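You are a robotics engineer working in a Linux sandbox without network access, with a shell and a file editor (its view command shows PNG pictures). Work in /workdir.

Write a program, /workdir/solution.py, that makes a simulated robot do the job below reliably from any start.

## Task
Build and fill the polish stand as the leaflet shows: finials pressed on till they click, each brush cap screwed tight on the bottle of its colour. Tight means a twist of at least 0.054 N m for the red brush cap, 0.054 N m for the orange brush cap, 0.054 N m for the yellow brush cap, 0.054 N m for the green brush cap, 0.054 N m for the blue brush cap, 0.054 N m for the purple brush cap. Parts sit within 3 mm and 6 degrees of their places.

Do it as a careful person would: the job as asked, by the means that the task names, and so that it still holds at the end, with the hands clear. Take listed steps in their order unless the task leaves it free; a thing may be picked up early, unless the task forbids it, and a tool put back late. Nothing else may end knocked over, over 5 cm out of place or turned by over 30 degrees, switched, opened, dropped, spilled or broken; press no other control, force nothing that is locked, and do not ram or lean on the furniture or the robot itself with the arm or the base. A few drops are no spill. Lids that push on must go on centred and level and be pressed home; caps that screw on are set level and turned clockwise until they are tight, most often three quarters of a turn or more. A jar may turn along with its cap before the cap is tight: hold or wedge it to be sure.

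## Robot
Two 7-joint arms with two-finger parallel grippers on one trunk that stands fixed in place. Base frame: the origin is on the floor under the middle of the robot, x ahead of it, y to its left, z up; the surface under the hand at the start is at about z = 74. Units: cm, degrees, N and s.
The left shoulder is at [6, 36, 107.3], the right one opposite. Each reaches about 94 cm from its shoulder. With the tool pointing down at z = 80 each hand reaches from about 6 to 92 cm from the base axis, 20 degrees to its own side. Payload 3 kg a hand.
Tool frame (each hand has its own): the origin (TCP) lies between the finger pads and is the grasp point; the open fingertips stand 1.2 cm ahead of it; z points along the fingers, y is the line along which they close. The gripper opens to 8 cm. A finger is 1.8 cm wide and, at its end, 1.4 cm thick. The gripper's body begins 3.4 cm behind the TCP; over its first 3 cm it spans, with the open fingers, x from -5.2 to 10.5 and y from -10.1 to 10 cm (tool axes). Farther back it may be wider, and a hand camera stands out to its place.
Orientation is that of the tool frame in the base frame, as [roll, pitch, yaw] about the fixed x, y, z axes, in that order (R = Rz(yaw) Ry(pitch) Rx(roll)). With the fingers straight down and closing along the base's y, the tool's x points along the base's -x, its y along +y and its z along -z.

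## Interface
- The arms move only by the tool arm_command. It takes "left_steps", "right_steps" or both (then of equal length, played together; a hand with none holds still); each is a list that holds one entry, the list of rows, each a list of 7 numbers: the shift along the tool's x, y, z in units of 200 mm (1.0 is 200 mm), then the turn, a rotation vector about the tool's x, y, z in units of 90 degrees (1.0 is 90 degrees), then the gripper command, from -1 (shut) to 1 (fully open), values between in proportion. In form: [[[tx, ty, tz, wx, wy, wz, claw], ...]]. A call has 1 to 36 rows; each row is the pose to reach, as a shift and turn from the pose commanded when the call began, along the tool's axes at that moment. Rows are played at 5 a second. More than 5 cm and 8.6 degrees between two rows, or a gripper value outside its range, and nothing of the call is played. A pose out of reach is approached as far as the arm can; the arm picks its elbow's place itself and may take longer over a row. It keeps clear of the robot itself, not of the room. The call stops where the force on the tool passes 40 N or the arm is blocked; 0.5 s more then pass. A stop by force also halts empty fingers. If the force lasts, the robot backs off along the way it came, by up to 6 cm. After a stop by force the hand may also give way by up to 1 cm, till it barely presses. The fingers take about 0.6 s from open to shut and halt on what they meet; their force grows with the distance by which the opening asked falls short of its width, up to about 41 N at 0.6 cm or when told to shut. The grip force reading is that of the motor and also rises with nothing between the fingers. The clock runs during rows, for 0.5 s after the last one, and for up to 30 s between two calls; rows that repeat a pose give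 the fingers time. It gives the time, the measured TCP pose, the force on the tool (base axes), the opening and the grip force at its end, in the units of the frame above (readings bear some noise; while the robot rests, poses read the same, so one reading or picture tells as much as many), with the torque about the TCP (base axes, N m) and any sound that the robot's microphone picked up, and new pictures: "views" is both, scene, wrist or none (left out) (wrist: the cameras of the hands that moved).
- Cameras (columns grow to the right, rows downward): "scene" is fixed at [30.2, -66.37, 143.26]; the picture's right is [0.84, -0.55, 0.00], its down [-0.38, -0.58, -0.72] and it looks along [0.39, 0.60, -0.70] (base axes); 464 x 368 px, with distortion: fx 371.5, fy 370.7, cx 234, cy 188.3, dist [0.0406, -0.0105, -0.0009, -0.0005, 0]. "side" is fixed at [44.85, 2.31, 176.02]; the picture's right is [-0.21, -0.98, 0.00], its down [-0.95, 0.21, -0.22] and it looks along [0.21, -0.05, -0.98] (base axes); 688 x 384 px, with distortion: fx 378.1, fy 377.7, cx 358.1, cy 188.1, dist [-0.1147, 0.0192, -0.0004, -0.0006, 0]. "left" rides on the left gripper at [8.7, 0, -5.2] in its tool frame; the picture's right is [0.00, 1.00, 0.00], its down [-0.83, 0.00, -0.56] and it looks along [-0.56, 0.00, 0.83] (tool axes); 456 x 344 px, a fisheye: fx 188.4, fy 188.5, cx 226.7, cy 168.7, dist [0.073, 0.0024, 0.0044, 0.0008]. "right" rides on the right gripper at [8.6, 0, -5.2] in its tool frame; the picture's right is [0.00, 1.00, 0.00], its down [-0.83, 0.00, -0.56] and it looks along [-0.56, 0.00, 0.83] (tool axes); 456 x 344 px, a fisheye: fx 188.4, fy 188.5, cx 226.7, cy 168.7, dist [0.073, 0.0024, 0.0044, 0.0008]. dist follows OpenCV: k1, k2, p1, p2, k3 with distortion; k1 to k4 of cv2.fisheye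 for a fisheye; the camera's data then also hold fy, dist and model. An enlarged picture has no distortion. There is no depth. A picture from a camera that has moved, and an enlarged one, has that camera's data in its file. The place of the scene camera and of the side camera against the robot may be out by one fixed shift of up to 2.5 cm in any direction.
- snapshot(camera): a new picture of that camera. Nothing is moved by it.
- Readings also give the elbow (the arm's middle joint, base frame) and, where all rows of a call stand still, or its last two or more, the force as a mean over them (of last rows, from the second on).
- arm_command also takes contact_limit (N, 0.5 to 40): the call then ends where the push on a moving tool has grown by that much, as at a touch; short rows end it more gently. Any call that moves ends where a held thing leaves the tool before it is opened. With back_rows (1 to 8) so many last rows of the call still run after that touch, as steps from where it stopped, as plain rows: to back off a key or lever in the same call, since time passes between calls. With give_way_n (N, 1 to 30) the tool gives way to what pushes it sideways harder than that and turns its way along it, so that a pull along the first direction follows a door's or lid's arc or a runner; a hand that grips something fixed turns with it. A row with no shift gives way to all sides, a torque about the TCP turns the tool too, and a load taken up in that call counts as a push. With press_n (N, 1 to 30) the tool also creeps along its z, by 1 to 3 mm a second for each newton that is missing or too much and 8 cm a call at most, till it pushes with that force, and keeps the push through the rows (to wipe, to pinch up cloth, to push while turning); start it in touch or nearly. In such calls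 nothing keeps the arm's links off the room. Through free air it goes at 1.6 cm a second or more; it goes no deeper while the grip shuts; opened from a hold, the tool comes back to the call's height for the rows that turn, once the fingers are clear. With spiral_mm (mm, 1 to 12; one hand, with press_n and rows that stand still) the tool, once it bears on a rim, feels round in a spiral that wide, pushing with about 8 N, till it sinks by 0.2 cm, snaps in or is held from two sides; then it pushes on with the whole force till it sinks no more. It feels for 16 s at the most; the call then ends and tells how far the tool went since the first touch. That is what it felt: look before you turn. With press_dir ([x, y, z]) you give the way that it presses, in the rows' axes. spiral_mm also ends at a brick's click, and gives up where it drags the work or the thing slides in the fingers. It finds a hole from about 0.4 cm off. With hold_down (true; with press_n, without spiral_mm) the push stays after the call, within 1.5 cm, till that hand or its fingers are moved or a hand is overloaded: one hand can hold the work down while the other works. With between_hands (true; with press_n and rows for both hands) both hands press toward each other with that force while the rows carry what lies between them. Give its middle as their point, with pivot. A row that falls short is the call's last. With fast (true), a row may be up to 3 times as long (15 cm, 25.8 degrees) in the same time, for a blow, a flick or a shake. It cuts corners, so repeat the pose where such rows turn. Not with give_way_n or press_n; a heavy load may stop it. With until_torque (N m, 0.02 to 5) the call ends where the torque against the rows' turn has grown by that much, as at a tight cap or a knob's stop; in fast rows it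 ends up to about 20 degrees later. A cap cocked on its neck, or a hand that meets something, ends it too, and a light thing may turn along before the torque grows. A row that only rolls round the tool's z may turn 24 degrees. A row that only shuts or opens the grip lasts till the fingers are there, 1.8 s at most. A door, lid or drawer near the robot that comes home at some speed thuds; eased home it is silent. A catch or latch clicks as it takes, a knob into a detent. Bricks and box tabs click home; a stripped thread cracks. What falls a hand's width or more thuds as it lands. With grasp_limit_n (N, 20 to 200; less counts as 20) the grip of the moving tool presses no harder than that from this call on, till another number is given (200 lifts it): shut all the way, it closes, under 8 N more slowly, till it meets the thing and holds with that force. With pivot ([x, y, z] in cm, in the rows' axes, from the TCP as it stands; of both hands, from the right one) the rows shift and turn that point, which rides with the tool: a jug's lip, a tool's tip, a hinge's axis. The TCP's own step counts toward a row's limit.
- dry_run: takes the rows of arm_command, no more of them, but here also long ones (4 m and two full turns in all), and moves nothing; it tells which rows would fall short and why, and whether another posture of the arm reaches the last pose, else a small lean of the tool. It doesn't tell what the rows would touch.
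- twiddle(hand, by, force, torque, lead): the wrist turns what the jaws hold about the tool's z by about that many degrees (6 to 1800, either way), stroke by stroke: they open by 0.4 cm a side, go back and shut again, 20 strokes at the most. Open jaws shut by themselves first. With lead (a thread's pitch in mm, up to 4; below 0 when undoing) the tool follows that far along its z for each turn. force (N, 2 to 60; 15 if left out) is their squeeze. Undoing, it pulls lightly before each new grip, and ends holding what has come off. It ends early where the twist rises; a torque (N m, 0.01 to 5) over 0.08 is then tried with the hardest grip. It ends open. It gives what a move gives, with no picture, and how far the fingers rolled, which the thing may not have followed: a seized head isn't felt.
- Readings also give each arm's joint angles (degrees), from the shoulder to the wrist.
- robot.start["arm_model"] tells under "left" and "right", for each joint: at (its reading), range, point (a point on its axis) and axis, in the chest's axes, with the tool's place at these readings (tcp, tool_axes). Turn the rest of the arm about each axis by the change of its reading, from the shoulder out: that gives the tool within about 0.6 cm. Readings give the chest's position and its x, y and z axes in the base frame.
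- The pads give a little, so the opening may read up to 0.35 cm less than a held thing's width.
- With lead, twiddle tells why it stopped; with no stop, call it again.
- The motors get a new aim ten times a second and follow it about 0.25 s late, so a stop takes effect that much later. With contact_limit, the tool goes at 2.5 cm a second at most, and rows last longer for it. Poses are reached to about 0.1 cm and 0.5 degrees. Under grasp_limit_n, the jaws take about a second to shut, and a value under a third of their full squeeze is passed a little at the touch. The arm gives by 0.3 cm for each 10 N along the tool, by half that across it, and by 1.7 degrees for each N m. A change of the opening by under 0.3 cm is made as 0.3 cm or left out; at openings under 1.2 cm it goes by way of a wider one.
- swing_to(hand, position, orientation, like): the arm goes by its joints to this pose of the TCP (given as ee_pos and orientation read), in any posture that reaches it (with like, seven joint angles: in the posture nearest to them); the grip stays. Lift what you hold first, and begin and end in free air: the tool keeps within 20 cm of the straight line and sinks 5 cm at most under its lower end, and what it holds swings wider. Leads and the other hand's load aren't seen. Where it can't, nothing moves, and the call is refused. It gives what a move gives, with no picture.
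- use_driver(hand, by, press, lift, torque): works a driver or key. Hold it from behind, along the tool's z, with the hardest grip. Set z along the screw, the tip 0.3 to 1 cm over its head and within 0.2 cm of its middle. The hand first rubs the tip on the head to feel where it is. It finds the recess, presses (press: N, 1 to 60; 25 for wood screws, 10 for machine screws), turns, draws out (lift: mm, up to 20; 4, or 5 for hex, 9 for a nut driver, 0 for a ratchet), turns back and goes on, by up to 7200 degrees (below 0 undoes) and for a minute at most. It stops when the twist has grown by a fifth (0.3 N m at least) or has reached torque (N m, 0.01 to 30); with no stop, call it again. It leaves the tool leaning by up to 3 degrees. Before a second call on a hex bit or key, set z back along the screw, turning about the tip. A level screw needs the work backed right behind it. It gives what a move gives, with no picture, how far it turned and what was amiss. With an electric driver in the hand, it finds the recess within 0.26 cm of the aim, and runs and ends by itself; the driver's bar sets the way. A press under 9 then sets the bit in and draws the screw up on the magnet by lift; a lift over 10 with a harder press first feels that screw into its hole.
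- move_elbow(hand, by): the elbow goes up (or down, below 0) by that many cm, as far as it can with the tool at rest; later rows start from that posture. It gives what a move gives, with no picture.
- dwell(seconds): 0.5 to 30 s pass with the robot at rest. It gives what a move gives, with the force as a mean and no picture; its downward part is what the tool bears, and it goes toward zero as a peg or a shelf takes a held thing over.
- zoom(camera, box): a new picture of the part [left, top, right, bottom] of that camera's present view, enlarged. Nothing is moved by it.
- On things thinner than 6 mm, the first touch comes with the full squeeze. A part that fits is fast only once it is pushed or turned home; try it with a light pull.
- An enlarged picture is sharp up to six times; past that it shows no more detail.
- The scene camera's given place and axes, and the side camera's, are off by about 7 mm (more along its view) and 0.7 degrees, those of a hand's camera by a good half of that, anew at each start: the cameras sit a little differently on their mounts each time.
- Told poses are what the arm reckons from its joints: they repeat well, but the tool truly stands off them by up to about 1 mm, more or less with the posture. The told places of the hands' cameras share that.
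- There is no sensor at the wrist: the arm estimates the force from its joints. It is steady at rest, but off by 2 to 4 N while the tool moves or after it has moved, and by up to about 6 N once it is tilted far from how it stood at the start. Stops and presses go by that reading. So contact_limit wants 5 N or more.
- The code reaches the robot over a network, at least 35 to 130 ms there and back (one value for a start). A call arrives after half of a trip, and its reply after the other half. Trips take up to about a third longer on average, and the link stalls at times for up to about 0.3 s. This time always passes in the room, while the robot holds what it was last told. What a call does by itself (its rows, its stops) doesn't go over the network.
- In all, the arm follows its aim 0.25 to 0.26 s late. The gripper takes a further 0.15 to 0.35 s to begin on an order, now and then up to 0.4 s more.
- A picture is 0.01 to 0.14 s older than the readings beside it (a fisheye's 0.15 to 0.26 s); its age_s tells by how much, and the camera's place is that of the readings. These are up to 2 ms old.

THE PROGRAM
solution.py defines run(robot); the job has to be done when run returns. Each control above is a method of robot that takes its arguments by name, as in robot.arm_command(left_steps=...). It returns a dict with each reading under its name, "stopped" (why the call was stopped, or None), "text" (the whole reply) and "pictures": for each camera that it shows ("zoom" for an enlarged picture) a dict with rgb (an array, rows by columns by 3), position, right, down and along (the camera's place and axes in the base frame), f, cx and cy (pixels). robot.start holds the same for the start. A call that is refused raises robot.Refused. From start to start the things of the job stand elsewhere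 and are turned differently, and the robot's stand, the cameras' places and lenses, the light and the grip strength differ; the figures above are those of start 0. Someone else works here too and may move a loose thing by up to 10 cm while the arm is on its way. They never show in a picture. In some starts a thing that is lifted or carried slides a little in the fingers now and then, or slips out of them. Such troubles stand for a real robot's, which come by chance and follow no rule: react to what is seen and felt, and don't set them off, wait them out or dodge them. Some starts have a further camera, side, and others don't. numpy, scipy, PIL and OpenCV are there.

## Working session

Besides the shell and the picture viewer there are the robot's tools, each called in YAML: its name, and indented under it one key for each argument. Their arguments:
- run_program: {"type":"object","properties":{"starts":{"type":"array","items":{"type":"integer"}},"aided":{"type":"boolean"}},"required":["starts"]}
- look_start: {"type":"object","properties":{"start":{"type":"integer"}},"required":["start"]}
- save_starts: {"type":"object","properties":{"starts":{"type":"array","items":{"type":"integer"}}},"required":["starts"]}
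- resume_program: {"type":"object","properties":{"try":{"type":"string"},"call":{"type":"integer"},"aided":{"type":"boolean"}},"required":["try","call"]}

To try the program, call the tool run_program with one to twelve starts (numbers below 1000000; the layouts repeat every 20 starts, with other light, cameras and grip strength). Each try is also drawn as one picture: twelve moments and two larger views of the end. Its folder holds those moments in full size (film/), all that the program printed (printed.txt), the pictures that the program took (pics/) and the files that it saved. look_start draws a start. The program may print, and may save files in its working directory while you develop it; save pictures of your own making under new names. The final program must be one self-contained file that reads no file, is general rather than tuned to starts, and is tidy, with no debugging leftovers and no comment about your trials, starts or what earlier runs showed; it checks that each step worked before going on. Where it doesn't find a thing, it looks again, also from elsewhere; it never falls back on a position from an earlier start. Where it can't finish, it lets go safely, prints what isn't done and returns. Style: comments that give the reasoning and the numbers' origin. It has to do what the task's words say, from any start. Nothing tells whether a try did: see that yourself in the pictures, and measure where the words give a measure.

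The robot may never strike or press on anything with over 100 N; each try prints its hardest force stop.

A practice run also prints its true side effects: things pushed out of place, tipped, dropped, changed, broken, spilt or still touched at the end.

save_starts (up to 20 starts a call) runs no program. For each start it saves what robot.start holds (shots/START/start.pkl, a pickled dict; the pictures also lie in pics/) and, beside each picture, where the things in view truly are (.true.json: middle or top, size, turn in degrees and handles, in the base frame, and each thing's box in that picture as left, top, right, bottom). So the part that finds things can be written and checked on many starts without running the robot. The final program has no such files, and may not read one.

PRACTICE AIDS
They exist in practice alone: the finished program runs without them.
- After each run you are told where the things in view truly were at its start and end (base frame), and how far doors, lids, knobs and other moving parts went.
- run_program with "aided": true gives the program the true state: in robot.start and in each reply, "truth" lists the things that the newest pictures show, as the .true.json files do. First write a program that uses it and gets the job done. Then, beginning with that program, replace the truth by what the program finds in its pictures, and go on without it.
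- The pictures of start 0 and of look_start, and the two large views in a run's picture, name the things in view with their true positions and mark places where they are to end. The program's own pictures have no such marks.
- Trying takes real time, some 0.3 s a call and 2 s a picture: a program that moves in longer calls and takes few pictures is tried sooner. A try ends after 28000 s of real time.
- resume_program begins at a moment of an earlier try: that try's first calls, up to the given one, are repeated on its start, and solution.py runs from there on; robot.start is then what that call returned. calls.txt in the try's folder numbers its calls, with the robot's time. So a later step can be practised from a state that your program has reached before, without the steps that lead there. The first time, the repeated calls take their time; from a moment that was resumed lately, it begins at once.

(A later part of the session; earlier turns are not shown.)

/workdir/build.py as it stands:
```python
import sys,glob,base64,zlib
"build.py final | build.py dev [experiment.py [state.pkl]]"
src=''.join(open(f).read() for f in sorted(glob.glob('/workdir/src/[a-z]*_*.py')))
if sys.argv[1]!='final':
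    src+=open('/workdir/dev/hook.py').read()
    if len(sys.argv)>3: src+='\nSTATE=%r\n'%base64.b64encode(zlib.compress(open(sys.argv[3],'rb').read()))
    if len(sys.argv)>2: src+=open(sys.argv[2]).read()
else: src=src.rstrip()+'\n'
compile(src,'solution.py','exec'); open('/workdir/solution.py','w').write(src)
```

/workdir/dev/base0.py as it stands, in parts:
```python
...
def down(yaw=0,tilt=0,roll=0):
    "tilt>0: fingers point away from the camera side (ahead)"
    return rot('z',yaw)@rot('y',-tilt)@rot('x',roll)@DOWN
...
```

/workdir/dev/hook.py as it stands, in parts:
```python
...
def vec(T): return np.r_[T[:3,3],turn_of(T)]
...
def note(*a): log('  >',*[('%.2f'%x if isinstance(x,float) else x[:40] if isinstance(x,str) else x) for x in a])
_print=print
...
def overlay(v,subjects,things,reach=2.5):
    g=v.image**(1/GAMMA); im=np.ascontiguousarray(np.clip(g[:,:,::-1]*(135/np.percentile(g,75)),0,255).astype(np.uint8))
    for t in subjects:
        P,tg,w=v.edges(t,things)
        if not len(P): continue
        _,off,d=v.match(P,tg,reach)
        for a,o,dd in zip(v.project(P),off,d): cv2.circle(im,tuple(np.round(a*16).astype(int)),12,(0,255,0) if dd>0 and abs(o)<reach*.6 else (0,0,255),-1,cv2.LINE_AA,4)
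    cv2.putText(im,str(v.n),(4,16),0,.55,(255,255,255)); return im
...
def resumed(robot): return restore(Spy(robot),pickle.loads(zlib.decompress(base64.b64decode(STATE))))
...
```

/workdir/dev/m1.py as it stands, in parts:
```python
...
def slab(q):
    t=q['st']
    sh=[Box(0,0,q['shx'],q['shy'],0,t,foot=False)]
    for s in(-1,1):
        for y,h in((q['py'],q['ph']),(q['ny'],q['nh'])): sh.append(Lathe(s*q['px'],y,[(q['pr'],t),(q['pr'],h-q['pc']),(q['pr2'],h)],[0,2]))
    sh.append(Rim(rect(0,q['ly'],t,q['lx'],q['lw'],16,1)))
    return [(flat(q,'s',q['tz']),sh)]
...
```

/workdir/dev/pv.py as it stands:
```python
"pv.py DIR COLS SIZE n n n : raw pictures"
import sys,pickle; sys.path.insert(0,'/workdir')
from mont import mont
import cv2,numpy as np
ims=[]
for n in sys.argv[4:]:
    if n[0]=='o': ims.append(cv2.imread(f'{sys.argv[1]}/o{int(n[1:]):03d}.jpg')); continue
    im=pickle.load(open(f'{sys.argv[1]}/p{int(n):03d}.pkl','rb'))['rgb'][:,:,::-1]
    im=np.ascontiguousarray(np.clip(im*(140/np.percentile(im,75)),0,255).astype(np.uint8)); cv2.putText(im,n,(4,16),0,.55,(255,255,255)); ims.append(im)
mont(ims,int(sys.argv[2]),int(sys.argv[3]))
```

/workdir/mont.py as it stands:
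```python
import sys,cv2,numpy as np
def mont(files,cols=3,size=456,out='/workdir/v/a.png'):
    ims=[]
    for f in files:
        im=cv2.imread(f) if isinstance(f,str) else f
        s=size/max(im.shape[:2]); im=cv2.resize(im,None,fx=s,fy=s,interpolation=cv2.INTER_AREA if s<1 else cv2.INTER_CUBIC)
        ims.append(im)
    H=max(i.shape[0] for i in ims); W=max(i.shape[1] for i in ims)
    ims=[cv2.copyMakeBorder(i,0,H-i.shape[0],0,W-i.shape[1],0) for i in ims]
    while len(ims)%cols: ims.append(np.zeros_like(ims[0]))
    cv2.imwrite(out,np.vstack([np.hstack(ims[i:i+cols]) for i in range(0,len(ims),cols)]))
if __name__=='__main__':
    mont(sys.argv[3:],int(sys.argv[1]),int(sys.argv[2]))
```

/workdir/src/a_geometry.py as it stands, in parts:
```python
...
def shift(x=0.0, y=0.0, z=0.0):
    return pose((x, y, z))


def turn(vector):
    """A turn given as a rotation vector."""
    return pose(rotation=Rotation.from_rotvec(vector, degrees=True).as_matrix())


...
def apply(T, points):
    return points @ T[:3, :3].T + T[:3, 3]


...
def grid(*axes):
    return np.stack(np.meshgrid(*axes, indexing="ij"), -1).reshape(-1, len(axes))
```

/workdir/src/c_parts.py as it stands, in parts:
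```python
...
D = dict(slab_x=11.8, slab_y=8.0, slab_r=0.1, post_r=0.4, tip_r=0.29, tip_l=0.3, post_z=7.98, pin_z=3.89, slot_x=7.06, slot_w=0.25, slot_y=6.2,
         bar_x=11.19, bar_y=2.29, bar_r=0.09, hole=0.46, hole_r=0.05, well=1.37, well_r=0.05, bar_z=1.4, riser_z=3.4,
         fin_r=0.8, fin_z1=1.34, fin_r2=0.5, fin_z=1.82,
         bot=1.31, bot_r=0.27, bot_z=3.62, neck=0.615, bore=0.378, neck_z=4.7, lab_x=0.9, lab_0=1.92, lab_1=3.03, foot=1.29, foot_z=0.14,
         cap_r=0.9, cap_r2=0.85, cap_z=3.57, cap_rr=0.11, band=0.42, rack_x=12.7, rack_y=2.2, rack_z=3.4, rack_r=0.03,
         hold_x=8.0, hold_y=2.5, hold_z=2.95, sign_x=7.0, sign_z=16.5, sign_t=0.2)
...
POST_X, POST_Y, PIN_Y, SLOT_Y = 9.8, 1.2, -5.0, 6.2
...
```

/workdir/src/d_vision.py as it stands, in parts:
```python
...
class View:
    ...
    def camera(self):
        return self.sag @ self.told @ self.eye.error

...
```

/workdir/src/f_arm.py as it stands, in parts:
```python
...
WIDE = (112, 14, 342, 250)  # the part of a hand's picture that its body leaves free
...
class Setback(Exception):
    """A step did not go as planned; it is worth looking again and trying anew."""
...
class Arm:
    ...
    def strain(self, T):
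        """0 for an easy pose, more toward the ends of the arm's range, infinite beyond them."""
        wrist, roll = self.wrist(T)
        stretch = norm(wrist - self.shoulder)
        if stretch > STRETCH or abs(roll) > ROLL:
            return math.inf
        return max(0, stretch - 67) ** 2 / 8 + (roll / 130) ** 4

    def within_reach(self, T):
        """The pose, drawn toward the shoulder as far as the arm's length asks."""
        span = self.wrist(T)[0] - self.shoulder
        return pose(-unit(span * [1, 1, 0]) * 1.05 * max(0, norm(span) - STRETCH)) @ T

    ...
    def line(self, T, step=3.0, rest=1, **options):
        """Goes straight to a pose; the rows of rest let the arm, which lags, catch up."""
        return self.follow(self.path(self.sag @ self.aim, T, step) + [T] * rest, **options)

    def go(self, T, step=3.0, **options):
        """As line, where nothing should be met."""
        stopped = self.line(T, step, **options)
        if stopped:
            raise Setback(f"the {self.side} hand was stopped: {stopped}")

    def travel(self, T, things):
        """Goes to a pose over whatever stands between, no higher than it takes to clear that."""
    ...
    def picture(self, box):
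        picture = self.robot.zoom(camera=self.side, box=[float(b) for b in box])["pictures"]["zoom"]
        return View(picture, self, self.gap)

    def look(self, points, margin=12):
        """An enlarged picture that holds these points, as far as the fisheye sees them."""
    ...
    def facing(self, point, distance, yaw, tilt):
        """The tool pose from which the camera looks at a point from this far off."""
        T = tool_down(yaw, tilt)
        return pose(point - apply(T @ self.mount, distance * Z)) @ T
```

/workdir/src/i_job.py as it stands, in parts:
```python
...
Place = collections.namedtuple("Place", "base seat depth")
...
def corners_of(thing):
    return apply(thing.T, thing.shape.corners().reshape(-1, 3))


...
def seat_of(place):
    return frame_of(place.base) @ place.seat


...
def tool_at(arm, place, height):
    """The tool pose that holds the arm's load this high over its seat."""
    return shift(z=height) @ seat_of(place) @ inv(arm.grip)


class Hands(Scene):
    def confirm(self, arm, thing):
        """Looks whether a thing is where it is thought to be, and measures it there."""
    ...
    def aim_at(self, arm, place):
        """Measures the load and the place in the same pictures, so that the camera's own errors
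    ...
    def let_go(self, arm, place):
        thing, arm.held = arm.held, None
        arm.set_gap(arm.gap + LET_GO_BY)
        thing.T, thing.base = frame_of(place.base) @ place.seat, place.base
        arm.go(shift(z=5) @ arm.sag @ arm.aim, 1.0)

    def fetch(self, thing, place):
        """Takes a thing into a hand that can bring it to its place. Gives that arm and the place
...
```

```bash
cd /workdir; cut -c1-260 runs/023_start41/log.txt
```

```text
  > plan sign right [   6.29    0.     15.5    -0.   -105.     -0.  ] 5.75
1 1022 r  2  [64.08, -17.17, 91.08] [179.9, -0.1, -156.5] F [-1.1, -0.1, 0.7] g 1.6 0.1 
2 1026 r  20  [77.48, -6.27, 94.76] [-179.8, -57.9, 102.3] F [-2.7, -1.0, -1.3] g 1.6 0.1 
3 1029 r  9  [81.49, -2.9, 95.95] [-179.6, -74.9, 71.9] F [-1.5, 0.8, -0.3] g 1.6 0.0 
  > confirm sign 1.00 [ 0.22 -0.04  0.    0.    0.   -0.11]
   measure [1] sag [-0.06 -0.    0.03] sign 0.83/46 [ 0.01 -0.01 -0.11]
5 1030 r  3 {'contact_limit': 10} [81.35, -3.08, 93.48] [-179.7, -74.9, 72.0] F [-1.8, 0.0, -0.5] g 1.6 0.0 
6 1033 r  11 {'contact_limit': 10} [81.34, -3.08, 90.01] [-179.7, -74.9, 72.0] F [-0.8, 0.3, 0.9] g 1.6 0.0 
7 1034 r  2  [81.35, -3.08, 90.02] [-180.0, -74.9, 72.3] F [-0.5, 0.2, 1.0] g 0.36 41.1 
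   measure [2] sag [-0.05 -0.06  0.02] sign 0.88/55 [ 0.09 -0.01  0.08]
  > grip [-0.06 -0.02 -0.04 -0.08  0.08  0.14]
9 1036 r  6  [81.33, -3.08, 93.95] [-179.6, -74.8, 71.9] F [-1.0, -0.8, -3.5] g 0.36 40.3 
== saved signup call 9
11 1037 r  1  [81.33, -3.08, 95.92] [-179.4, -74.7, 71.8] F [-0.4, 0.7, -1.9] g 0.36 41.4 
12 1040 r  7  [68.91, -23.45, 96.0] [179.5, -74.8, 87.5] F [-1.6, 0.3, -2.1] g 0.36 41.4 
13 1042 r  4  [68.84, -23.48, 92.82] [179.6, -74.8, 87.4] F [-2.3, -1.0, -2.2] g 0.36 41.3 
  > in hand 0.98 [ 0.25  0.02  0.09 -0.   -1.4  -0.04]
   measure [5, 4] sag [-0.09 -0.05  0.04] slab 0.97/68 [0.14 0.05 0.01] riser 1.00/15 [ 0.13  0.05 -0.01] well bar 0.76/103 [ 0.18  0.01 -0.09] well bar 0.81/89 [-0.1   0.05 -0.04]
   measure [5, 4] sag [-0.08 -0.06  0.03] slab 0.96/68 [0.08 0.01 0.07] riser 1.00/15 [0.07 0.02 0.04] well bar 0.84/101 [0.07 0.03 0.  ] well bar 0.66/89 [0.   0.03 0.02] sign 0.85/97 [-0.    0.    0.02  0.02 -0.   -0.02]
== saved signover call 15
17 1044 r  6  [68.83, -23.9, 91.92] [179.3, -76.2, 87.7] F [-1.7, 0.7, -2.6] g 0.36 41.0 
  > hover [ 0.02  0.01  2.18  0.21 -0.09  0.19]
18 1046 r  6  [68.8, -23.9, 91.62] [-180.0, -76.2, 87.0] F [-3.1, 0.1, -3.1] g 0.36 40.9 
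  > h 1.90 [ 0.02 -0.07  1.88  0.05 -0.09  0.17]
19 1047 r  4  [68.79, -23.92, 91.53] [179.8, -76.3, 87.2] F [-2.9, -0.1, -1.5] g 0.36 41.1 
  > h 1.75 [ 0.01 -0.06  1.8   0.09  0.01  0.18]
20 1048 r  4  [68.84, -23.96, 91.48] [-179.7, -76.6, 86.7] F [-3.7, -0.5, 1.7] g 0.36 40.7 
  > h 1.60 [-0.03 -0.04  1.79 -0.02  0.31  0.17]
21 1050 r  4  [68.9, -24.01, 91.36] [-179.8, -76.9, 86.8] F [-2.9, -0.5, 3.5] g 0.36 41.1 
  > h 1.45 [-0.06  0.03  1.7   0.    0.61  0.17]
22 1051 r  4  [68.86, -24.05, 91.31] [-179.7, -77.1, 86.7] F [-3.0, -1.2, 5.5] g 0.36 41.1 
  > h 1.30 [-0.07 -0.02  1.67 -0.02  0.81  0.17]
23 1053 r  4  [68.92, -24.12, 91.16] [-179.6, -77.3, 86.5] F [-3.1, -2.0, 7.4] g 0.36 40.9 
  > h 1.15 [-0.06  0.06  1.55 -0.04  1.01  0.06]
24 1054 r  4  [68.88, -24.13, 91.03] [-179.9, -77.3, 86.8] F [-3.3, -1.8, 7.3] g 0.36 41.9 
  > h 1.00 [-0.05  0.03  1.42  0.02  1.01  0.07]
25 1055 r  4  [68.88, -24.14, 90.87] [-179.7, -77.3, 86.6] F [-3.2, -1.2, 7.6] g 0.36 40.7 
  > h 0.85 [-0.04  0.02  1.26 -0.02  1.01  0.07]
26 1057 r  4  [68.89, -23.97, 90.62] [-179.7, -77.3, 86.6] F [-3.2, -1.0, 6.0] g 0.36 40.7 
  > h 0.70 [-0.21  0.02  1.01 -0.02  1.01  0.07]
27 1058 r  4  [68.86, -24.08, 90.5] [-179.9, -77.3, 86.8] F [-3.6, -1.8, 6.5] g 0.36 40.9 
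  > h 0.55 [-0.1   0.01  0.89  0.02  1.01  0.07]
28 1059 r  4  [68.88, -24.15, 90.43] [-179.7, -77.3, 86.7] F [-3.9, -3.0, 7.7] g 0.36 41.3 
  > h 0.40 [-0.03  0.01  0.82 -0.02  1.01  0.17]
29 1061 r  4  [68.9, -24.03, 90.23] [-179.4, -77.3, 86.4] F [-3.7, -2.0, 6.5] g 0.36 41.1 
  > h 0.25 [-0.15  0.01  0.62 -0.09  1.01  0.16]
30 1062 r  4  [68.92, -24.09, 90.13] [-179.4, -77.3, 86.3] F [-4.0, -2.7, 7.2] g 0.36 41.5 
  > h 0.10 [-0.09  0.04  0.52 -0.09  1.01  0.06]
31 1063 r  4  [68.89, -24.08, 90.12] [-179.9, -77.2, 86.8] F [-3.9, -3.1, 11.2] g 0.36 41.0 
  > h -0.05 [-0.07  0.04  0.49  0.02  0.91  0.07]
```

```bash
cd /workdir && python3 dev/pv.py runs/023_start41 4 456 o1 o2 3 o4 o5 6 7; ls runs/023_start41/film | tail -5
```

```text
07_830s.png
08_898s.png
09_950s.png
10_1059s.png
11_1063s.png
```

View /workdir/v/a.png

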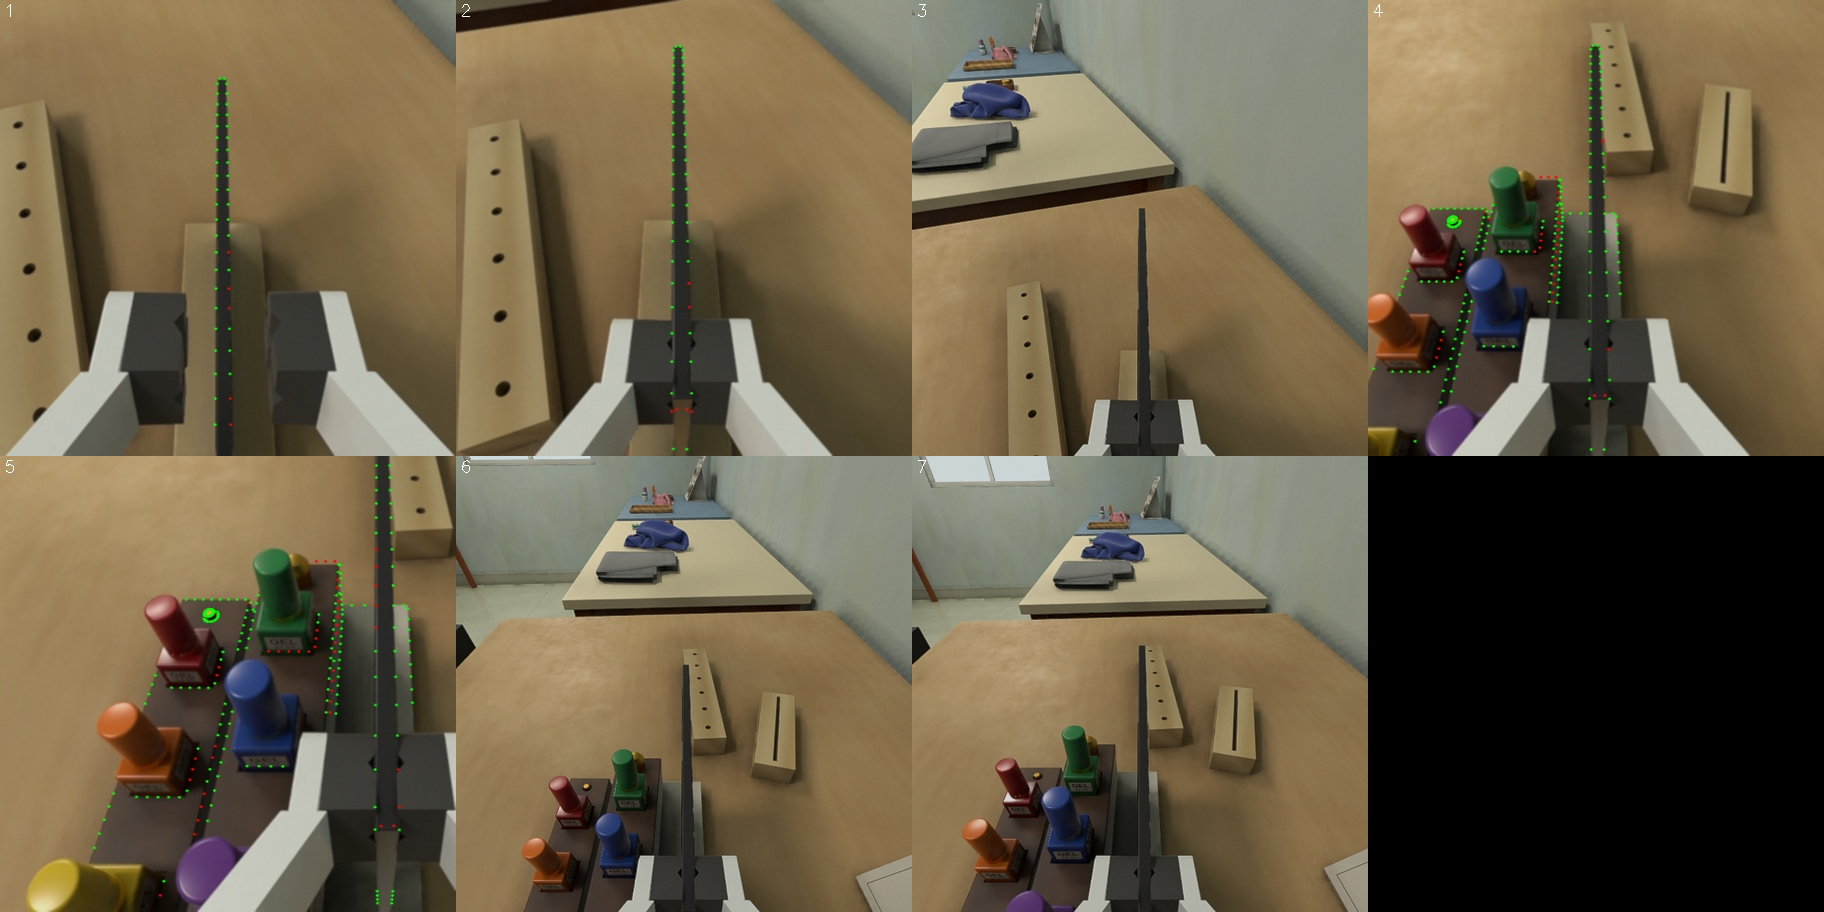

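View /workdir/runs/023_start41/film.png

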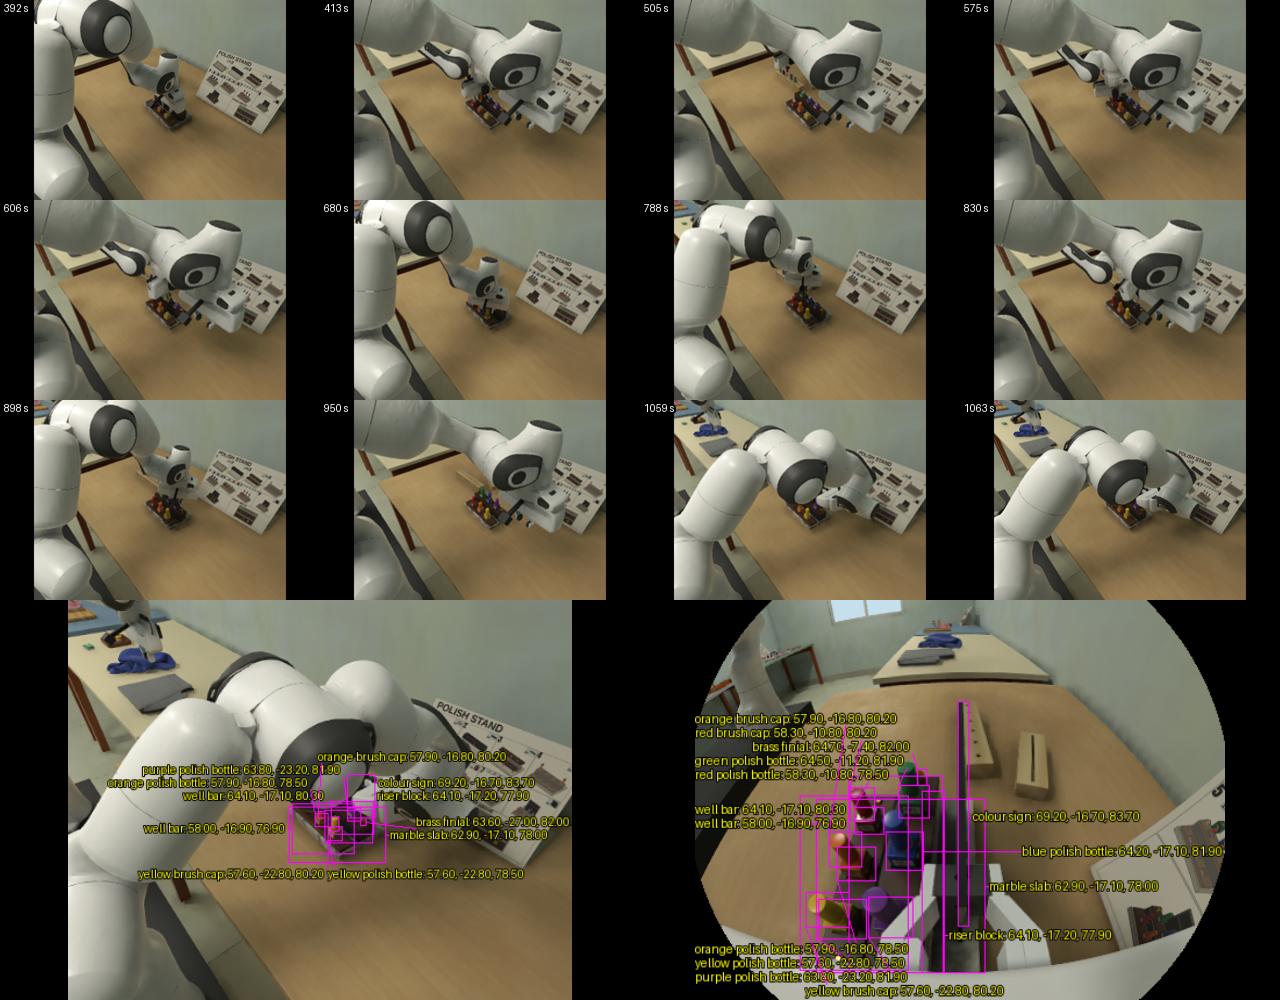

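```bash
cd /workdir && cat >> src/j_steps.py <<'E'

    def slot_in(self, arm, place):
        """The slot is only 0.1 wider and longer than the sign, which also hides it from the camera.
        So the corner under the hand goes in first, well inside the slot's length; it is drawn
        against the slot's end, and then the other corner is let down."""
        end = math.copysign(1, inv(arm.grip)[0, 3])
        corner = shift(end * D['sign_x'])

        def tool(depth, inward, lean, across):
            leaning = corner @ turn(end * lean * Y) @ inv(corner)
            return seat_of(place) @ shift(-end * inward, across, place.depth - depth) @ leaning @ inv(arm.grip)

        arm.travel(tool(-1.5, 0.8, 7, 0), self.things)
        self.aim_at(arm, place)
        for across in (0, 0.07, -0.07, 0.14, -0.14, 0, 0.21, -0.21):
            arm.go(tool(-0.6, 0.8, 7, across), 0.3, rest=2)
            stopped = arm.line(tool(0.9, 0.8, 7, across), 0.12, contact_limit=8)
            note("peck", across, vec(inv(tool(0.9, 0.8, 7, 0) @ arm.grip @ corner) @ arm.held.T @ corner), stopped)
            if arm.tool[2, 3] < tool(0.6, 0.8, 7, across)[2, 3]:
                break
        else:
            raise Setback("the sign did not find its slot")
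        # Drawing 0.4 too far keeps the corner at the slot's end; the sign gives way in the pads.
        arm.go(tool(0.9, -0.4, 7, across), 0.2)
        arm.go(tool(0.9, -0.4, -1.5, across), 0.2)
        note("level", vec(inv(seat_of(place)) @ arm.held.T))
        arm.line(tool(place.depth, -0.4, -1.5, across), 0.15, contact_limit=10)
        note("down", vec(inv(seat_of(place)) @ arm.held.T))
E
cat > dev/x7.py <<'E'
def run(robot):
    j=resumed(robot); t=j.sign
    arm,place=j.fetch(t,Place(j.slab,shift(0,SLOT_Y,0.4),1.8))
    j.slot_in(arm,place); arm.picture(WIDE)
    j.let_go(arm,place); j.confirm(arm,t)
E
python3 build.py dev dev/x7.py runs/022_start41/st_cap_blue.pkl
```

```text
(no output)
```

resume_program:
  try: "022_start41"
  call: 419

```text
start 41: the program ran to its end; ended at 1057 s after 23 calls; force stops 0; side effects: none; picture: runs/024_start41/film.png
truly, at the start (base frame, cm): marble slab middle [62.9, -17.1, 78.0], turned -93.0 degrees; riser block middle [74.5, -42.4, 75.7], turned -83.0 degrees; well bar middle [47.7, -39.9, 74.7], turned -85.0 degrees; well bar middle [59.2, -44.2, 74.7], turned -77.0 degrees; colour sign middle [83.3, 3.1, 82.6], turned -108.0 degrees; red polish bottle middle [63.9, 10.6, 76.3], turned -105.0 degrees; orange polish bottle middle [51.1, -2.0, 76.3], turned -100.0 degrees; yellow polish bottle middle [54.6, 15.8, 76.3], turned -116.0 degrees; green polish bottle middle [47.6, 17.1, 76.3], turned -62.0 degrees; blue polish bottle middle [57.2, -1.1, 76.3], turned -111.0 degrees; purple polish bottle middle [62.8, 1.4, 76.3], turned -112.0 degrees; brass finial middle [79.8, -21.5, 74.9], turned -69.0 degrees; brass finial middle [82.2, -13.7, 74.9], turned -92.0 degrees; red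 brush cap middle [73.3, 15.3, 77.8], turned -90.0 degrees; orange brush cap middle [73.4, 2.7, 77.8], turned -90.0 degrees; yellow brush cap middle [73.2, 23.7, 77.8], turned -90.0 degrees
truly, at the end (base frame, cm): marble slab middle [62.9, -17.1, 78.0], turned -93.0 degrees; riser block middle [64.1, -17.2, 77.9], turned -93.0 degrees; well bar middle [58.0, -16.9, 76.9], turned -93.0 degrees; well bar middle [64.1, -17.2, 80.3], turned -94.0 degrees; colour sign middle [69.2, -16.7, 83.7], turned -93.0 degrees; red polish bottle middle [58.3, -10.8, 78.5], turned -93.0 degrees; orange polish bottle middle [57.9, -16.8, 78.5], turned 177.0 degrees; yellow polish bottle middle [57.6, -22.8, 78.5], turned 177.0 degrees; green polish bottle middle [64.5, -11.2, 81.9], turned -93.0 degrees; blue polish bottle middle [64.2, -17.1, 81.9], turned -92.0 degrees; purple polish bottle middle [63.8, -23.2, 81.9], turned -93.0 degrees; brass finial middle [64.7, -7.4, 82.0], turned -42.0 degrees; brass finial middle [63.6, -27.0, 82.0], turned -35.0 degrees; red brush cap middle [58.3, -10.8, 80.2], turned 73.0 degrees; orange brush cap middle [57.9, -16.8, 80.2], turned 42.0 degrees; yellow brush cap middle [57.6, -22.8, 80.2], turned 72.0 degrees
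```

```bash
cd /workdir; cut -c1-260 runs/024_start41/log.txt | tail -32
```

```text
  > plan sign right [   6.29    0.     15.5    -0.   -105.     -0.  ] 5.75
1 1022 r  2  [64.08, -17.17, 91.08] [179.9, -0.1, -156.5] F [-1.1, -0.1, 0.7] g 1.6 0.1 
2 1026 r  20  [77.45, -6.23, 94.84] [180.0, -57.8, 102.4] F [-2.7, -0.6, -0.2] g 1.6 0.1 
3 1029 r  9  [81.46, -2.93, 95.89] [179.3, -75.2, 73.0] F [-1.3, 1.7, -0.8] g 1.6 0.0 
  > confirm sign 1.00 [ 0.22 -0.04  0.    0.    0.   -0.19]
   measure [1] sag [-0.04  0.02  0.01] sign 0.80/46 [-0.   -0.01 -0.12]
5 1030 r  3 {'contact_limit': 10} [81.34, -3.04, 93.48] [179.3, -75.2, 72.6] F [-1.7, 0.6, -0.6] g 1.6 0.0 
6 1033 r  11 {'contact_limit': 10} [81.36, -3.05, 90.01] [179.4, -75.2, 72.5] F [-0.4, 0.5, 1.0] g 1.6 0.0 
7 1034 r  2  [81.35, -3.05, 90.02] [179.5, -75.2, 72.4] F [-0.9, 0.5, 1.0] g 0.36 41.1 
   measure [2] sag [-0.05 -0.   -0.03] sign 0.84/54 [ 0.08 -0.01 -0.06]
  > grip [-0.06 -0.03 -0.05  0.02 -0.17  0.24]
9 1036 r  6  [81.33, -3.1, 93.96] [179.4, -75.0, 72.5] F [-1.3, -0.6, -3.7] g 0.36 40.3 
10 1037 r  1  [81.35, -3.1, 95.98] [179.4, -75.1, 72.5] F [-0.8, 0.8, -1.1] g 0.36 41.0 
11 1039 r  7  [68.75, -24.61, 95.98] [177.2, -82.1, 89.4] F [-1.1, 0.6, -2.7] g 0.36 40.8 
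12 1040 r  4  [68.8, -24.65, 93.32] [177.3, -82.1, 89.3] F [-0.4, -1.0, -1.8] g 0.36 41.3 
  > in hand 0.98 [ 0.38  0.   -0.07 -0.12 -1.89 -0.02]
   measure [4, 3] sag [-0.04 -0.02  0.08] slab 0.96/64 [ 0.06  0.02 -0.02] riser 0.96/13 [ 0.05  0.03 -0.03] well bar 0.74/95 [ 0.09 -0.02 -0.1 ] well bar 0.82/84 [-0.21  0.02 -0.05]
   measure [4, 3] sag [-0.03 -0.03  0.07] slab 0.95/64 [0.1  0.02 0.09] riser 0.96/13 [0.09 0.02 0.07] well bar 0.86/96 [0.11 0.04 0.04] well bar 0.70/82 [0.01 0.03 0.05] sign 0.93/103 [ 0.02 -0.   -0.01 -0.03 -0.04 -0.03]
15 1043 r  7  [68.81, -24.77, 91.88] [179.6, -83.8, 87.1] F [-1.5, 0.7, -2.2] g 0.36 40.8 
16 1046 r  14 {'contact_limit': 8} [68.8, -24.79, 90.44] [179.9, -84.0, 87.0] F [-1.6, 0.3, -1.9] g 0.36 40.9 
  > peck 0 [ 0.01 -0.06  0.04 -0.07 -0.04  0.02] None
17 1048 r  8  [68.75, -25.98, 90.34] [179.8, -84.1, 87.1] F [-3.4, 2.4, -0.6] g 0.36 40.8 
18 1051 r  13  [68.93, -23.96, 90.69] [-179.7, -76.6, 86.3] F [-4.6, -2.6, 6.6] g 0.36 40.8 
  > level [ 0.34  0.04  1.13 -0.13 -0.44 -0.3 ]
19 1053 r  7 {'contact_limit': 10} [68.97, -24.02, 90.13] [-179.6, -76.5, 86.2] F [-5.3, -3.4, 12.5] g 0.36 41.2 
  > down [ 0.42  0.08  0.56 -0.15 -0.54 -0.3 ]
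21 1055 r  2  [68.95, -24.04, 90.14] [-178.6, -76.5, 85.3] F [-1.8, 1.2, -0.6] g 1.08 0.0 
22 1057 r  6  [68.92, -23.74, 94.45] [179.3, -75.5, 87.3] F [-3.0, 0.4, -0.8] g 1.08 0.0 
  > confirm sign 0.98 [ 0.37 -0.02  0.    0.    0.    0.11]
   measure [6] sag [-0.01  0.03 -0.01] sign 0.63/46 [ 0.05 -0.01  0.26]
```

```bash
cd /workdir && ls runs/024_start41 runs/024_start41/pics | head -40; python3 dev/pv.py runs/024_start41 3 600 o2 o3 5 o6; python3 -c "
import cv2
im=cv2.imread('runs/024_start41/film.png'); cv2.imwrite('v/b.png',cv2.resize(im[600:],None,fx=1.4,fy=1.4))"
```

```text
runs/024_start41:
calls.txt
film
film.png
log.txt
m001.pkl
m002.pkl
m003.pkl
m006.pkl
o001.jpg
o002.jpg
o003.jpg
o004.jpg
o006.jpg
p001.pkl
p002.pkl
p003.pkl
p004.pkl
p005.pkl
p006.pkl
pics
printed.txt
solution.py

runs/024_start41/pics:
478_zoom.json
478_zoom.png
482_zoom.json
482_zoom.png
487_zoom.json
487_zoom.png
488_zoom.json
488_zoom.png
494_zoom.json
494_zoom.png
497_zoom.json
497_zoom.png
```

View /workdir/v/a.png

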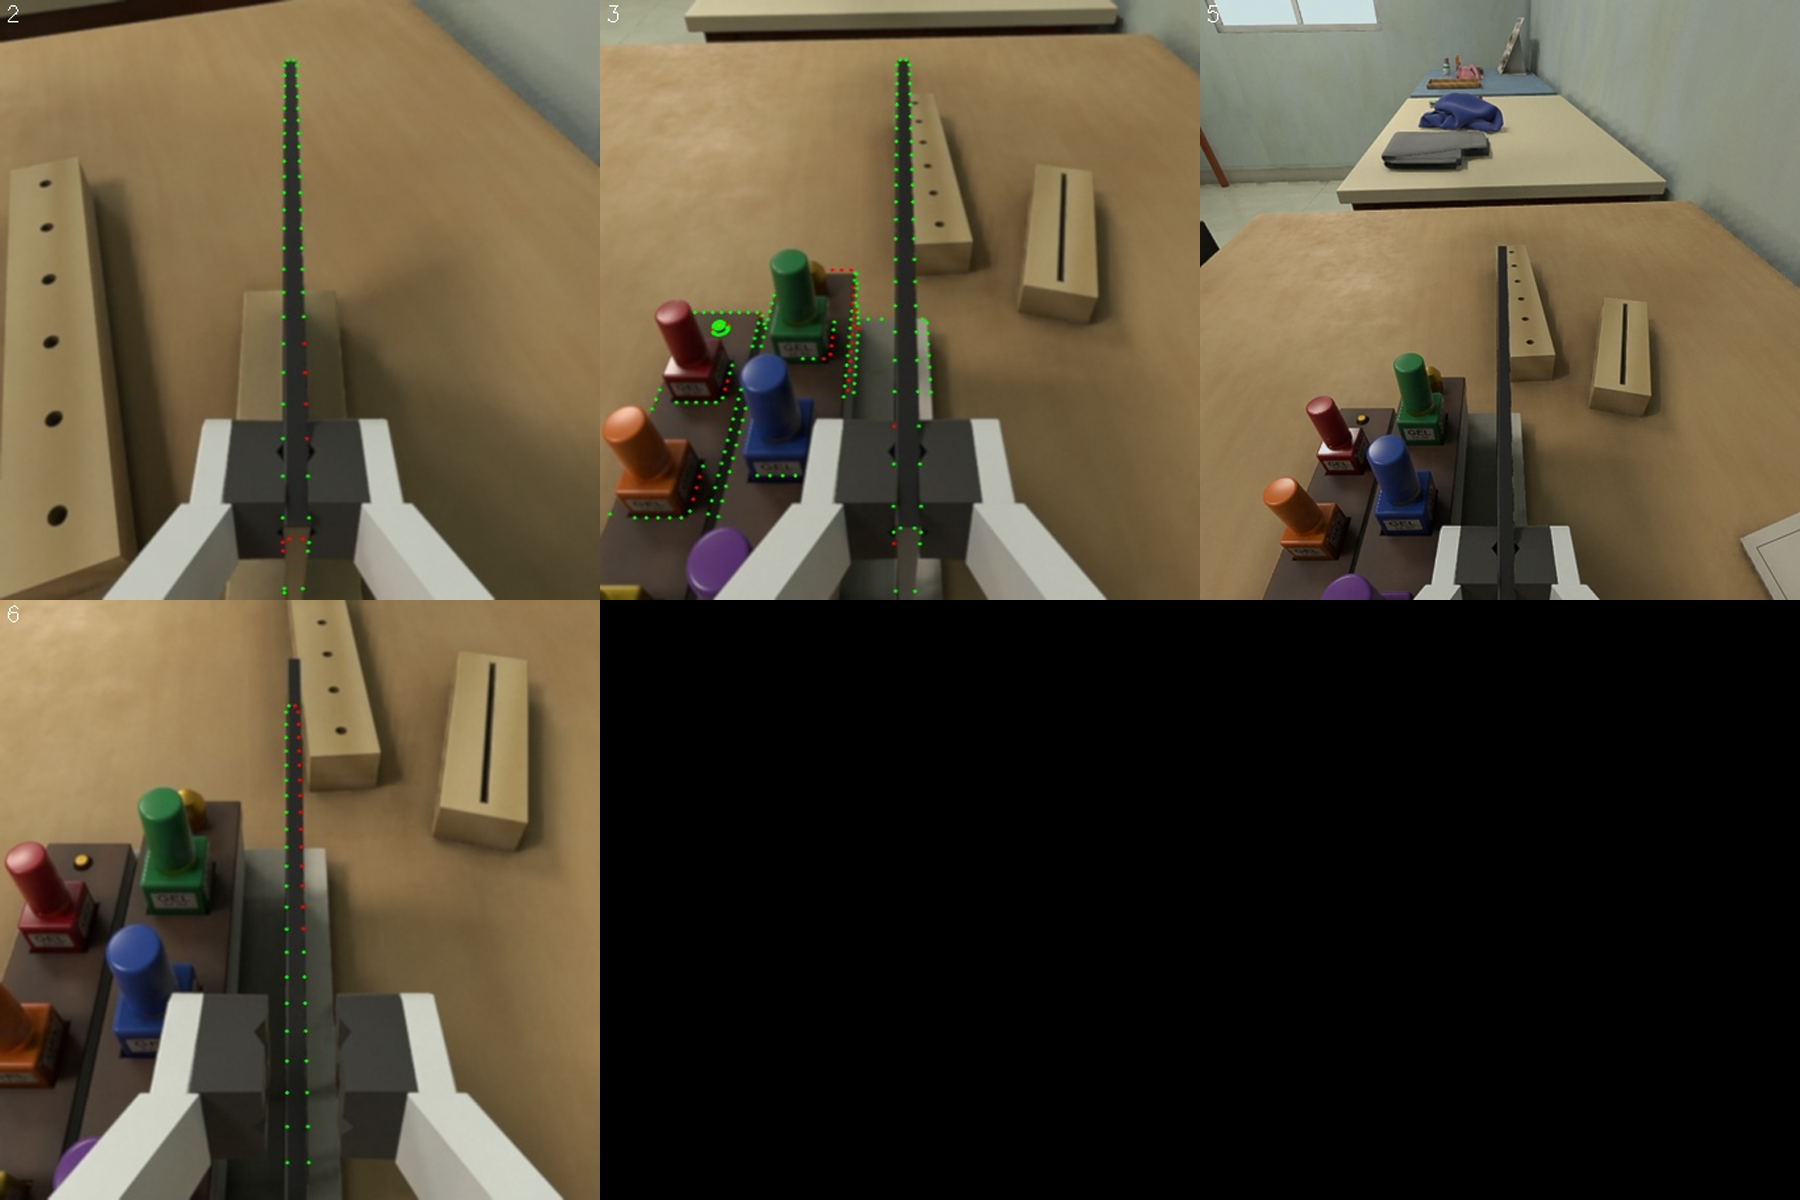

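```bash
cd /workdir && cat > dev/x7.py <<'E'
def run(robot):
    j=resumed(robot); t=j.sign; L=j.left
    def side(k):
        v=L.look(corners_of(t),10); cv2.imwrite('o%03d.jpg'%v.n,overlay(v,[t,j.slab],j.things))
        v=L.look(apply(j.slab.T,grid((-8,8),(6.2,),(0,5))),4); cv2.imwrite('o%03d.jpg'%v.n,overlay(v,[t,j.slab],j.things))
        r=robot.snapshot(camera='left'); _print(k,[x for x in r.get('truth',[]) if 'sign' in x['name']], vec(t.T))
    arm,place=j.fetch(t,Place(j.slab,shift(0,SLOT_Y,0.4),1.8))
    arm.travel(tool_at(arm,place,4),j.things)
    P=apply(j.slab.T,np.array([0,6.2,5]))
    T=L.facing(P,30,-125,-20); note('watch',vec(T),L.strain(T)); L.travel(L.within_reach(T),j.things)
    side(0)
    j.slot_in(arm,place); side(1)
    j.let_go(arm,place); side(2)
E
python3 build.py dev dev/x7.py runs/022_start41/st_cap_blue.pkl
```

```text
(no output)
```

resume_program:
  try: "022_start41"
  call: 419
  aided: true

```text
start 41: the program ran to its end; ended at 1070 s after 37 calls; force stops 0; side effects: none; picture: runs/025_start41/film.png
truly, at the start (base frame, cm): marble slab middle [62.9, -17.1, 78.0], turned -93.0 degrees; riser block middle [74.5, -42.4, 75.7], turned -83.0 degrees; well bar middle [47.7, -39.9, 74.7], turned -85.0 degrees; well bar middle [59.2, -44.2, 74.7], turned -77.0 degrees; colour sign middle [83.3, 3.1, 82.6], turned -108.0 degrees; red polish bottle middle [63.9, 10.6, 76.3], turned -105.0 degrees; orange polish bottle middle [51.1, -2.0, 76.3], turned -100.0 degrees; yellow polish bottle middle [54.6, 15.8, 76.3], turned -116.0 degrees; green polish bottle middle [47.6, 17.1, 76.3], turned -62.0 degrees; blue polish bottle middle [57.2, -1.1, 76.3], turned -111.0 degrees; purple polish bottle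 middle [62.8, 1.4, 76.3], turned -112.0 degrees; brass finial middle [79.8, -21.5, 74.9], turned -69.0 degrees; brass finial middle [82.2, -13.7, 74.9], turned -92.0 degrees; red brush cap middle [73.3, 15.3, 77.8], turned -90.0 degrees; orange brush cap middle [73.4, 2.7, 77.8], turned -90.0 degrees; yellow brush cap middle [73.2, 23.7, 77.8], turned -90.0 degrees
truly, at the end (base frame, cm): marble slab middle [62.9, -17.1, 78.0], turned -93.0 degrees; riser block middle [64.1, -17.2, 77.9], turned -93.0 degrees; well bar middle [58.0, -16.9, 76.9], turned -93.0 degrees; well bar middle [64.1, -17.2, 80.3], turned -94.0 degrees; colour sign middle [69.2, -16.5, 83.7], turned -93.0 degrees; red polish bottle middle [58.3, -10.8, 78.5], turned -93.0 degrees; orange polish bottle middle [57.9, -16.8, 78.5], turned 177.0 degrees; yellow polish bottle middle [57.6, -22.8, 78.5], turned 177.0 degrees; green polish bottle middle [64.5, -11.2, 81.9], turned -93.0 degrees; blue polish bottle middle [64.1, -17.1, 81.9], turned -92.0 degrees; purple polish bottle middle [63.8, -23.2, 81.9], turned -93.0 degrees; brass finial middle [64.7, -7.4, 82.0], turned -42.0 degrees; brass finial middle [63.6, -27.0, 82.0], turned -35.0 degrees; red brush cap middle [58.3, -10.8, 80.2], turned 73.0 degrees; orange brush cap middle [57.9, -16.8, 80.2], turned 42.0 degrees; yellow brush cap middle [57.6, -22.8, 80.2], turned 72.0 degrees
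0 [{'name': 'colour sign', 'centre': [69.1, -17.1, 86.6], 'size': [14.0, 0.4, 16.5], 'yaw': -93.0, 'tilt': 0, 'foot_top_z': [78.3, 94.9]}] [ 69.07 -17.4   78.4   -0.04   0.16 -93.47]
1 [{'name': 'colour sign', 'centre': [69.2, -16.5, 83.7], 'size': [14.0, 0.4, 16.5], 'yaw': -93.0, 'tilt': 8, 'foot_top_z': [74.6, 92.8]}] [ 69.08 -17.85  75.03  -0.65  -0.18 -93.28]
2 [{'name': 'colour sign', 'centre': [69.2, -16.5, 83.7], 'size': [14.0, 0.4, 16.5], 'yaw': -93.0, 'tilt': 8, 'foot_top_z': [74.6, 92.8]}] [ 69.16 -17.53  74.4    0.    -0.   -93.24]
```

```bash
cd /workdir; cut -c1-260 runs/025_start41/log.txt | tail -22; cat runs/025_start41/printed.txt;  python3 dev/pv.py runs/025_start41 3 600 o3 o7 o9 o4 o8 o10
```

```text
13 1045 l  20  [66.24, -13.12, 100.32] [179.8, -19.8, 55.0] F [0.9, 0.7, -1.2] g 2.36 0.0 
14 1046 l  2  [66.24, -13.11, 100.34] [179.7, -19.8, 55.0] F [1.0, 0.9, -1.4] g 2.36 0.0 
17 1048 r  4  [68.77, -24.65, 93.32] [178.3, -81.9, 88.4] F [-1.3, 0.0, -1.9] g 0.36 41.1 
  > in hand 0.98 [ 0.42 -0.   -0.08 -0.08 -2.18  0.01]
   measure [6, 5] sag [-0.05 -0.06  0.11] slab 0.97/64 [0.03 0.04 0.01] riser 1.00/13 [ 0.03  0.04 -0.01] well bar 0.72/95 [ 0.04 -0.01 -0.08] well bar 0.79/84 [-0.21  0.04 -0.05]
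   measure [6, 5] sag [-0.04 -0.06  0.1 ] slab 0.97/64 [0.12 0.03 0.12] riser 1.00/13 [0.11 0.03 0.1 ] well bar 0.85/96 [0.16 0.06 0.05] well bar 0.66/82 [0.02 0.03 0.05] sign 0.89/101 [ 0.02 -0.01 -0.01  0.01 -0.03  0.12]
20 1050 r  7  [68.85, -24.79, 91.83] [177.3, -83.8, 90.0] F [-1.2, 1.5, -1.3] g 0.36 41.4 
21 1052 r  14 {'contact_limit': 8} [68.91, -24.81, 91.7] [177.6, -83.8, 89.7] F [-1.0, 1.6, -0.4] g 0.36 41.5 stopped in row 6 (right hand): TOUCH
  > peck 0 [-0.08  0.11  1.37  0.05 -0.23  0.33] stopped in row 6 (right hand): the force
22 1053 r  3  [68.8, -24.75, 91.78] [178.4, -84.4, 88.4] F [-0.8, 0.5, -2.0] g 0.36 40.9 
23 1055 r  14 {'contact_limit': 8} [68.86, -24.77, 91.67] [178.9, -84.4, 87.9] F [-1.5, 0.7, -1.1] g 0.36 40.7 stopped in row 6 (right hand): TOUCH
  > peck 0.07 [-0.27  0.03  1.32 -0.04  0.36 -0.19] stopped in row 6 (right hand): the force
24 1056 r  3  [68.66, -24.82, 91.79] [-179.6, -83.9, 86.4] F [-0.7, 0.4, -2.5] g 0.36 40.6 
25 1059 r  14 {'contact_limit': 8} [68.75, -24.77, 90.35] [-179.6, -83.9, 86.3] F [-0.1, 0.4, -0.8] g 0.36 40.9 
  > peck -0.07 [ 0.03 -0.12  0.02 -0.17 -0.14 -0.32] None
26 1061 r  7  [68.62, -25.99, 90.32] [-179.6, -83.9, 86.3] F [-1.0, 1.5, -1.7] g 0.36 41.1 
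27 1064 r  13  [68.84, -23.95, 90.66] [179.6, -76.4, 87.3] F [-2.1, -3.7, 5.7] g 0.36 40.8 
  > level [ 0.39 -0.02  1.14 -0.05 -0.64 -0.11]
28 1066 r  8 {'contact_limit': 10} [68.88, -23.92, 90.14] [-179.4, -76.5, 86.4] F [-1.2, 0.5, 0.0] g 0.36 40.9 stopped in row 8 (right hand): TOUCH
  > down [ 0.33 -0.05  0.63 -0.28 -0.54 -0.04]
31 1068 r  2  [68.88, -23.92, 90.14] [-179.4, -76.5, 86.3] F [-0.7, 0.3, -0.5] g 1.08 0.1 
32 1070 r  6  [68.86, -23.96, 95.14] [-179.3, -76.5, 86.3] F [-1.7, 3.2, -0.2] g 1.08 0.0 
0 [{'name': 'colour sign', 'centre': [69.1, -17.1, 86.6], 'size': [14.0, 0.4, 16.5], 'yaw': -93.0, 'tilt': 0, 'foot_top_z': [78.3, 94.9]}] [ 69.07 -17.4   78.4   -0.04   0.16 -93.47]
1 [{'name': 'colour sign', 'centre': [69.2, -16.5, 83.7], 'size': [14.0, 0.4, 16.5], 'yaw': -93.0, 'tilt': 8, 'foot_top_z': [74.6, 92.8]}] [ 69.08 -17.85  75.03  -0.65  -0.18 -93.28]
2 [{'name': 'colour sign', 'centre': [69.2, -16.5, 83.7], 'size': [14.0, 0.4, 16.5], 'yaw': -93.0, 'tilt': 8, 'foot_top_z': [74.6, 92.8]}] [ 69.16 -17.53  74.4    0.    -0.   -93.24]
```

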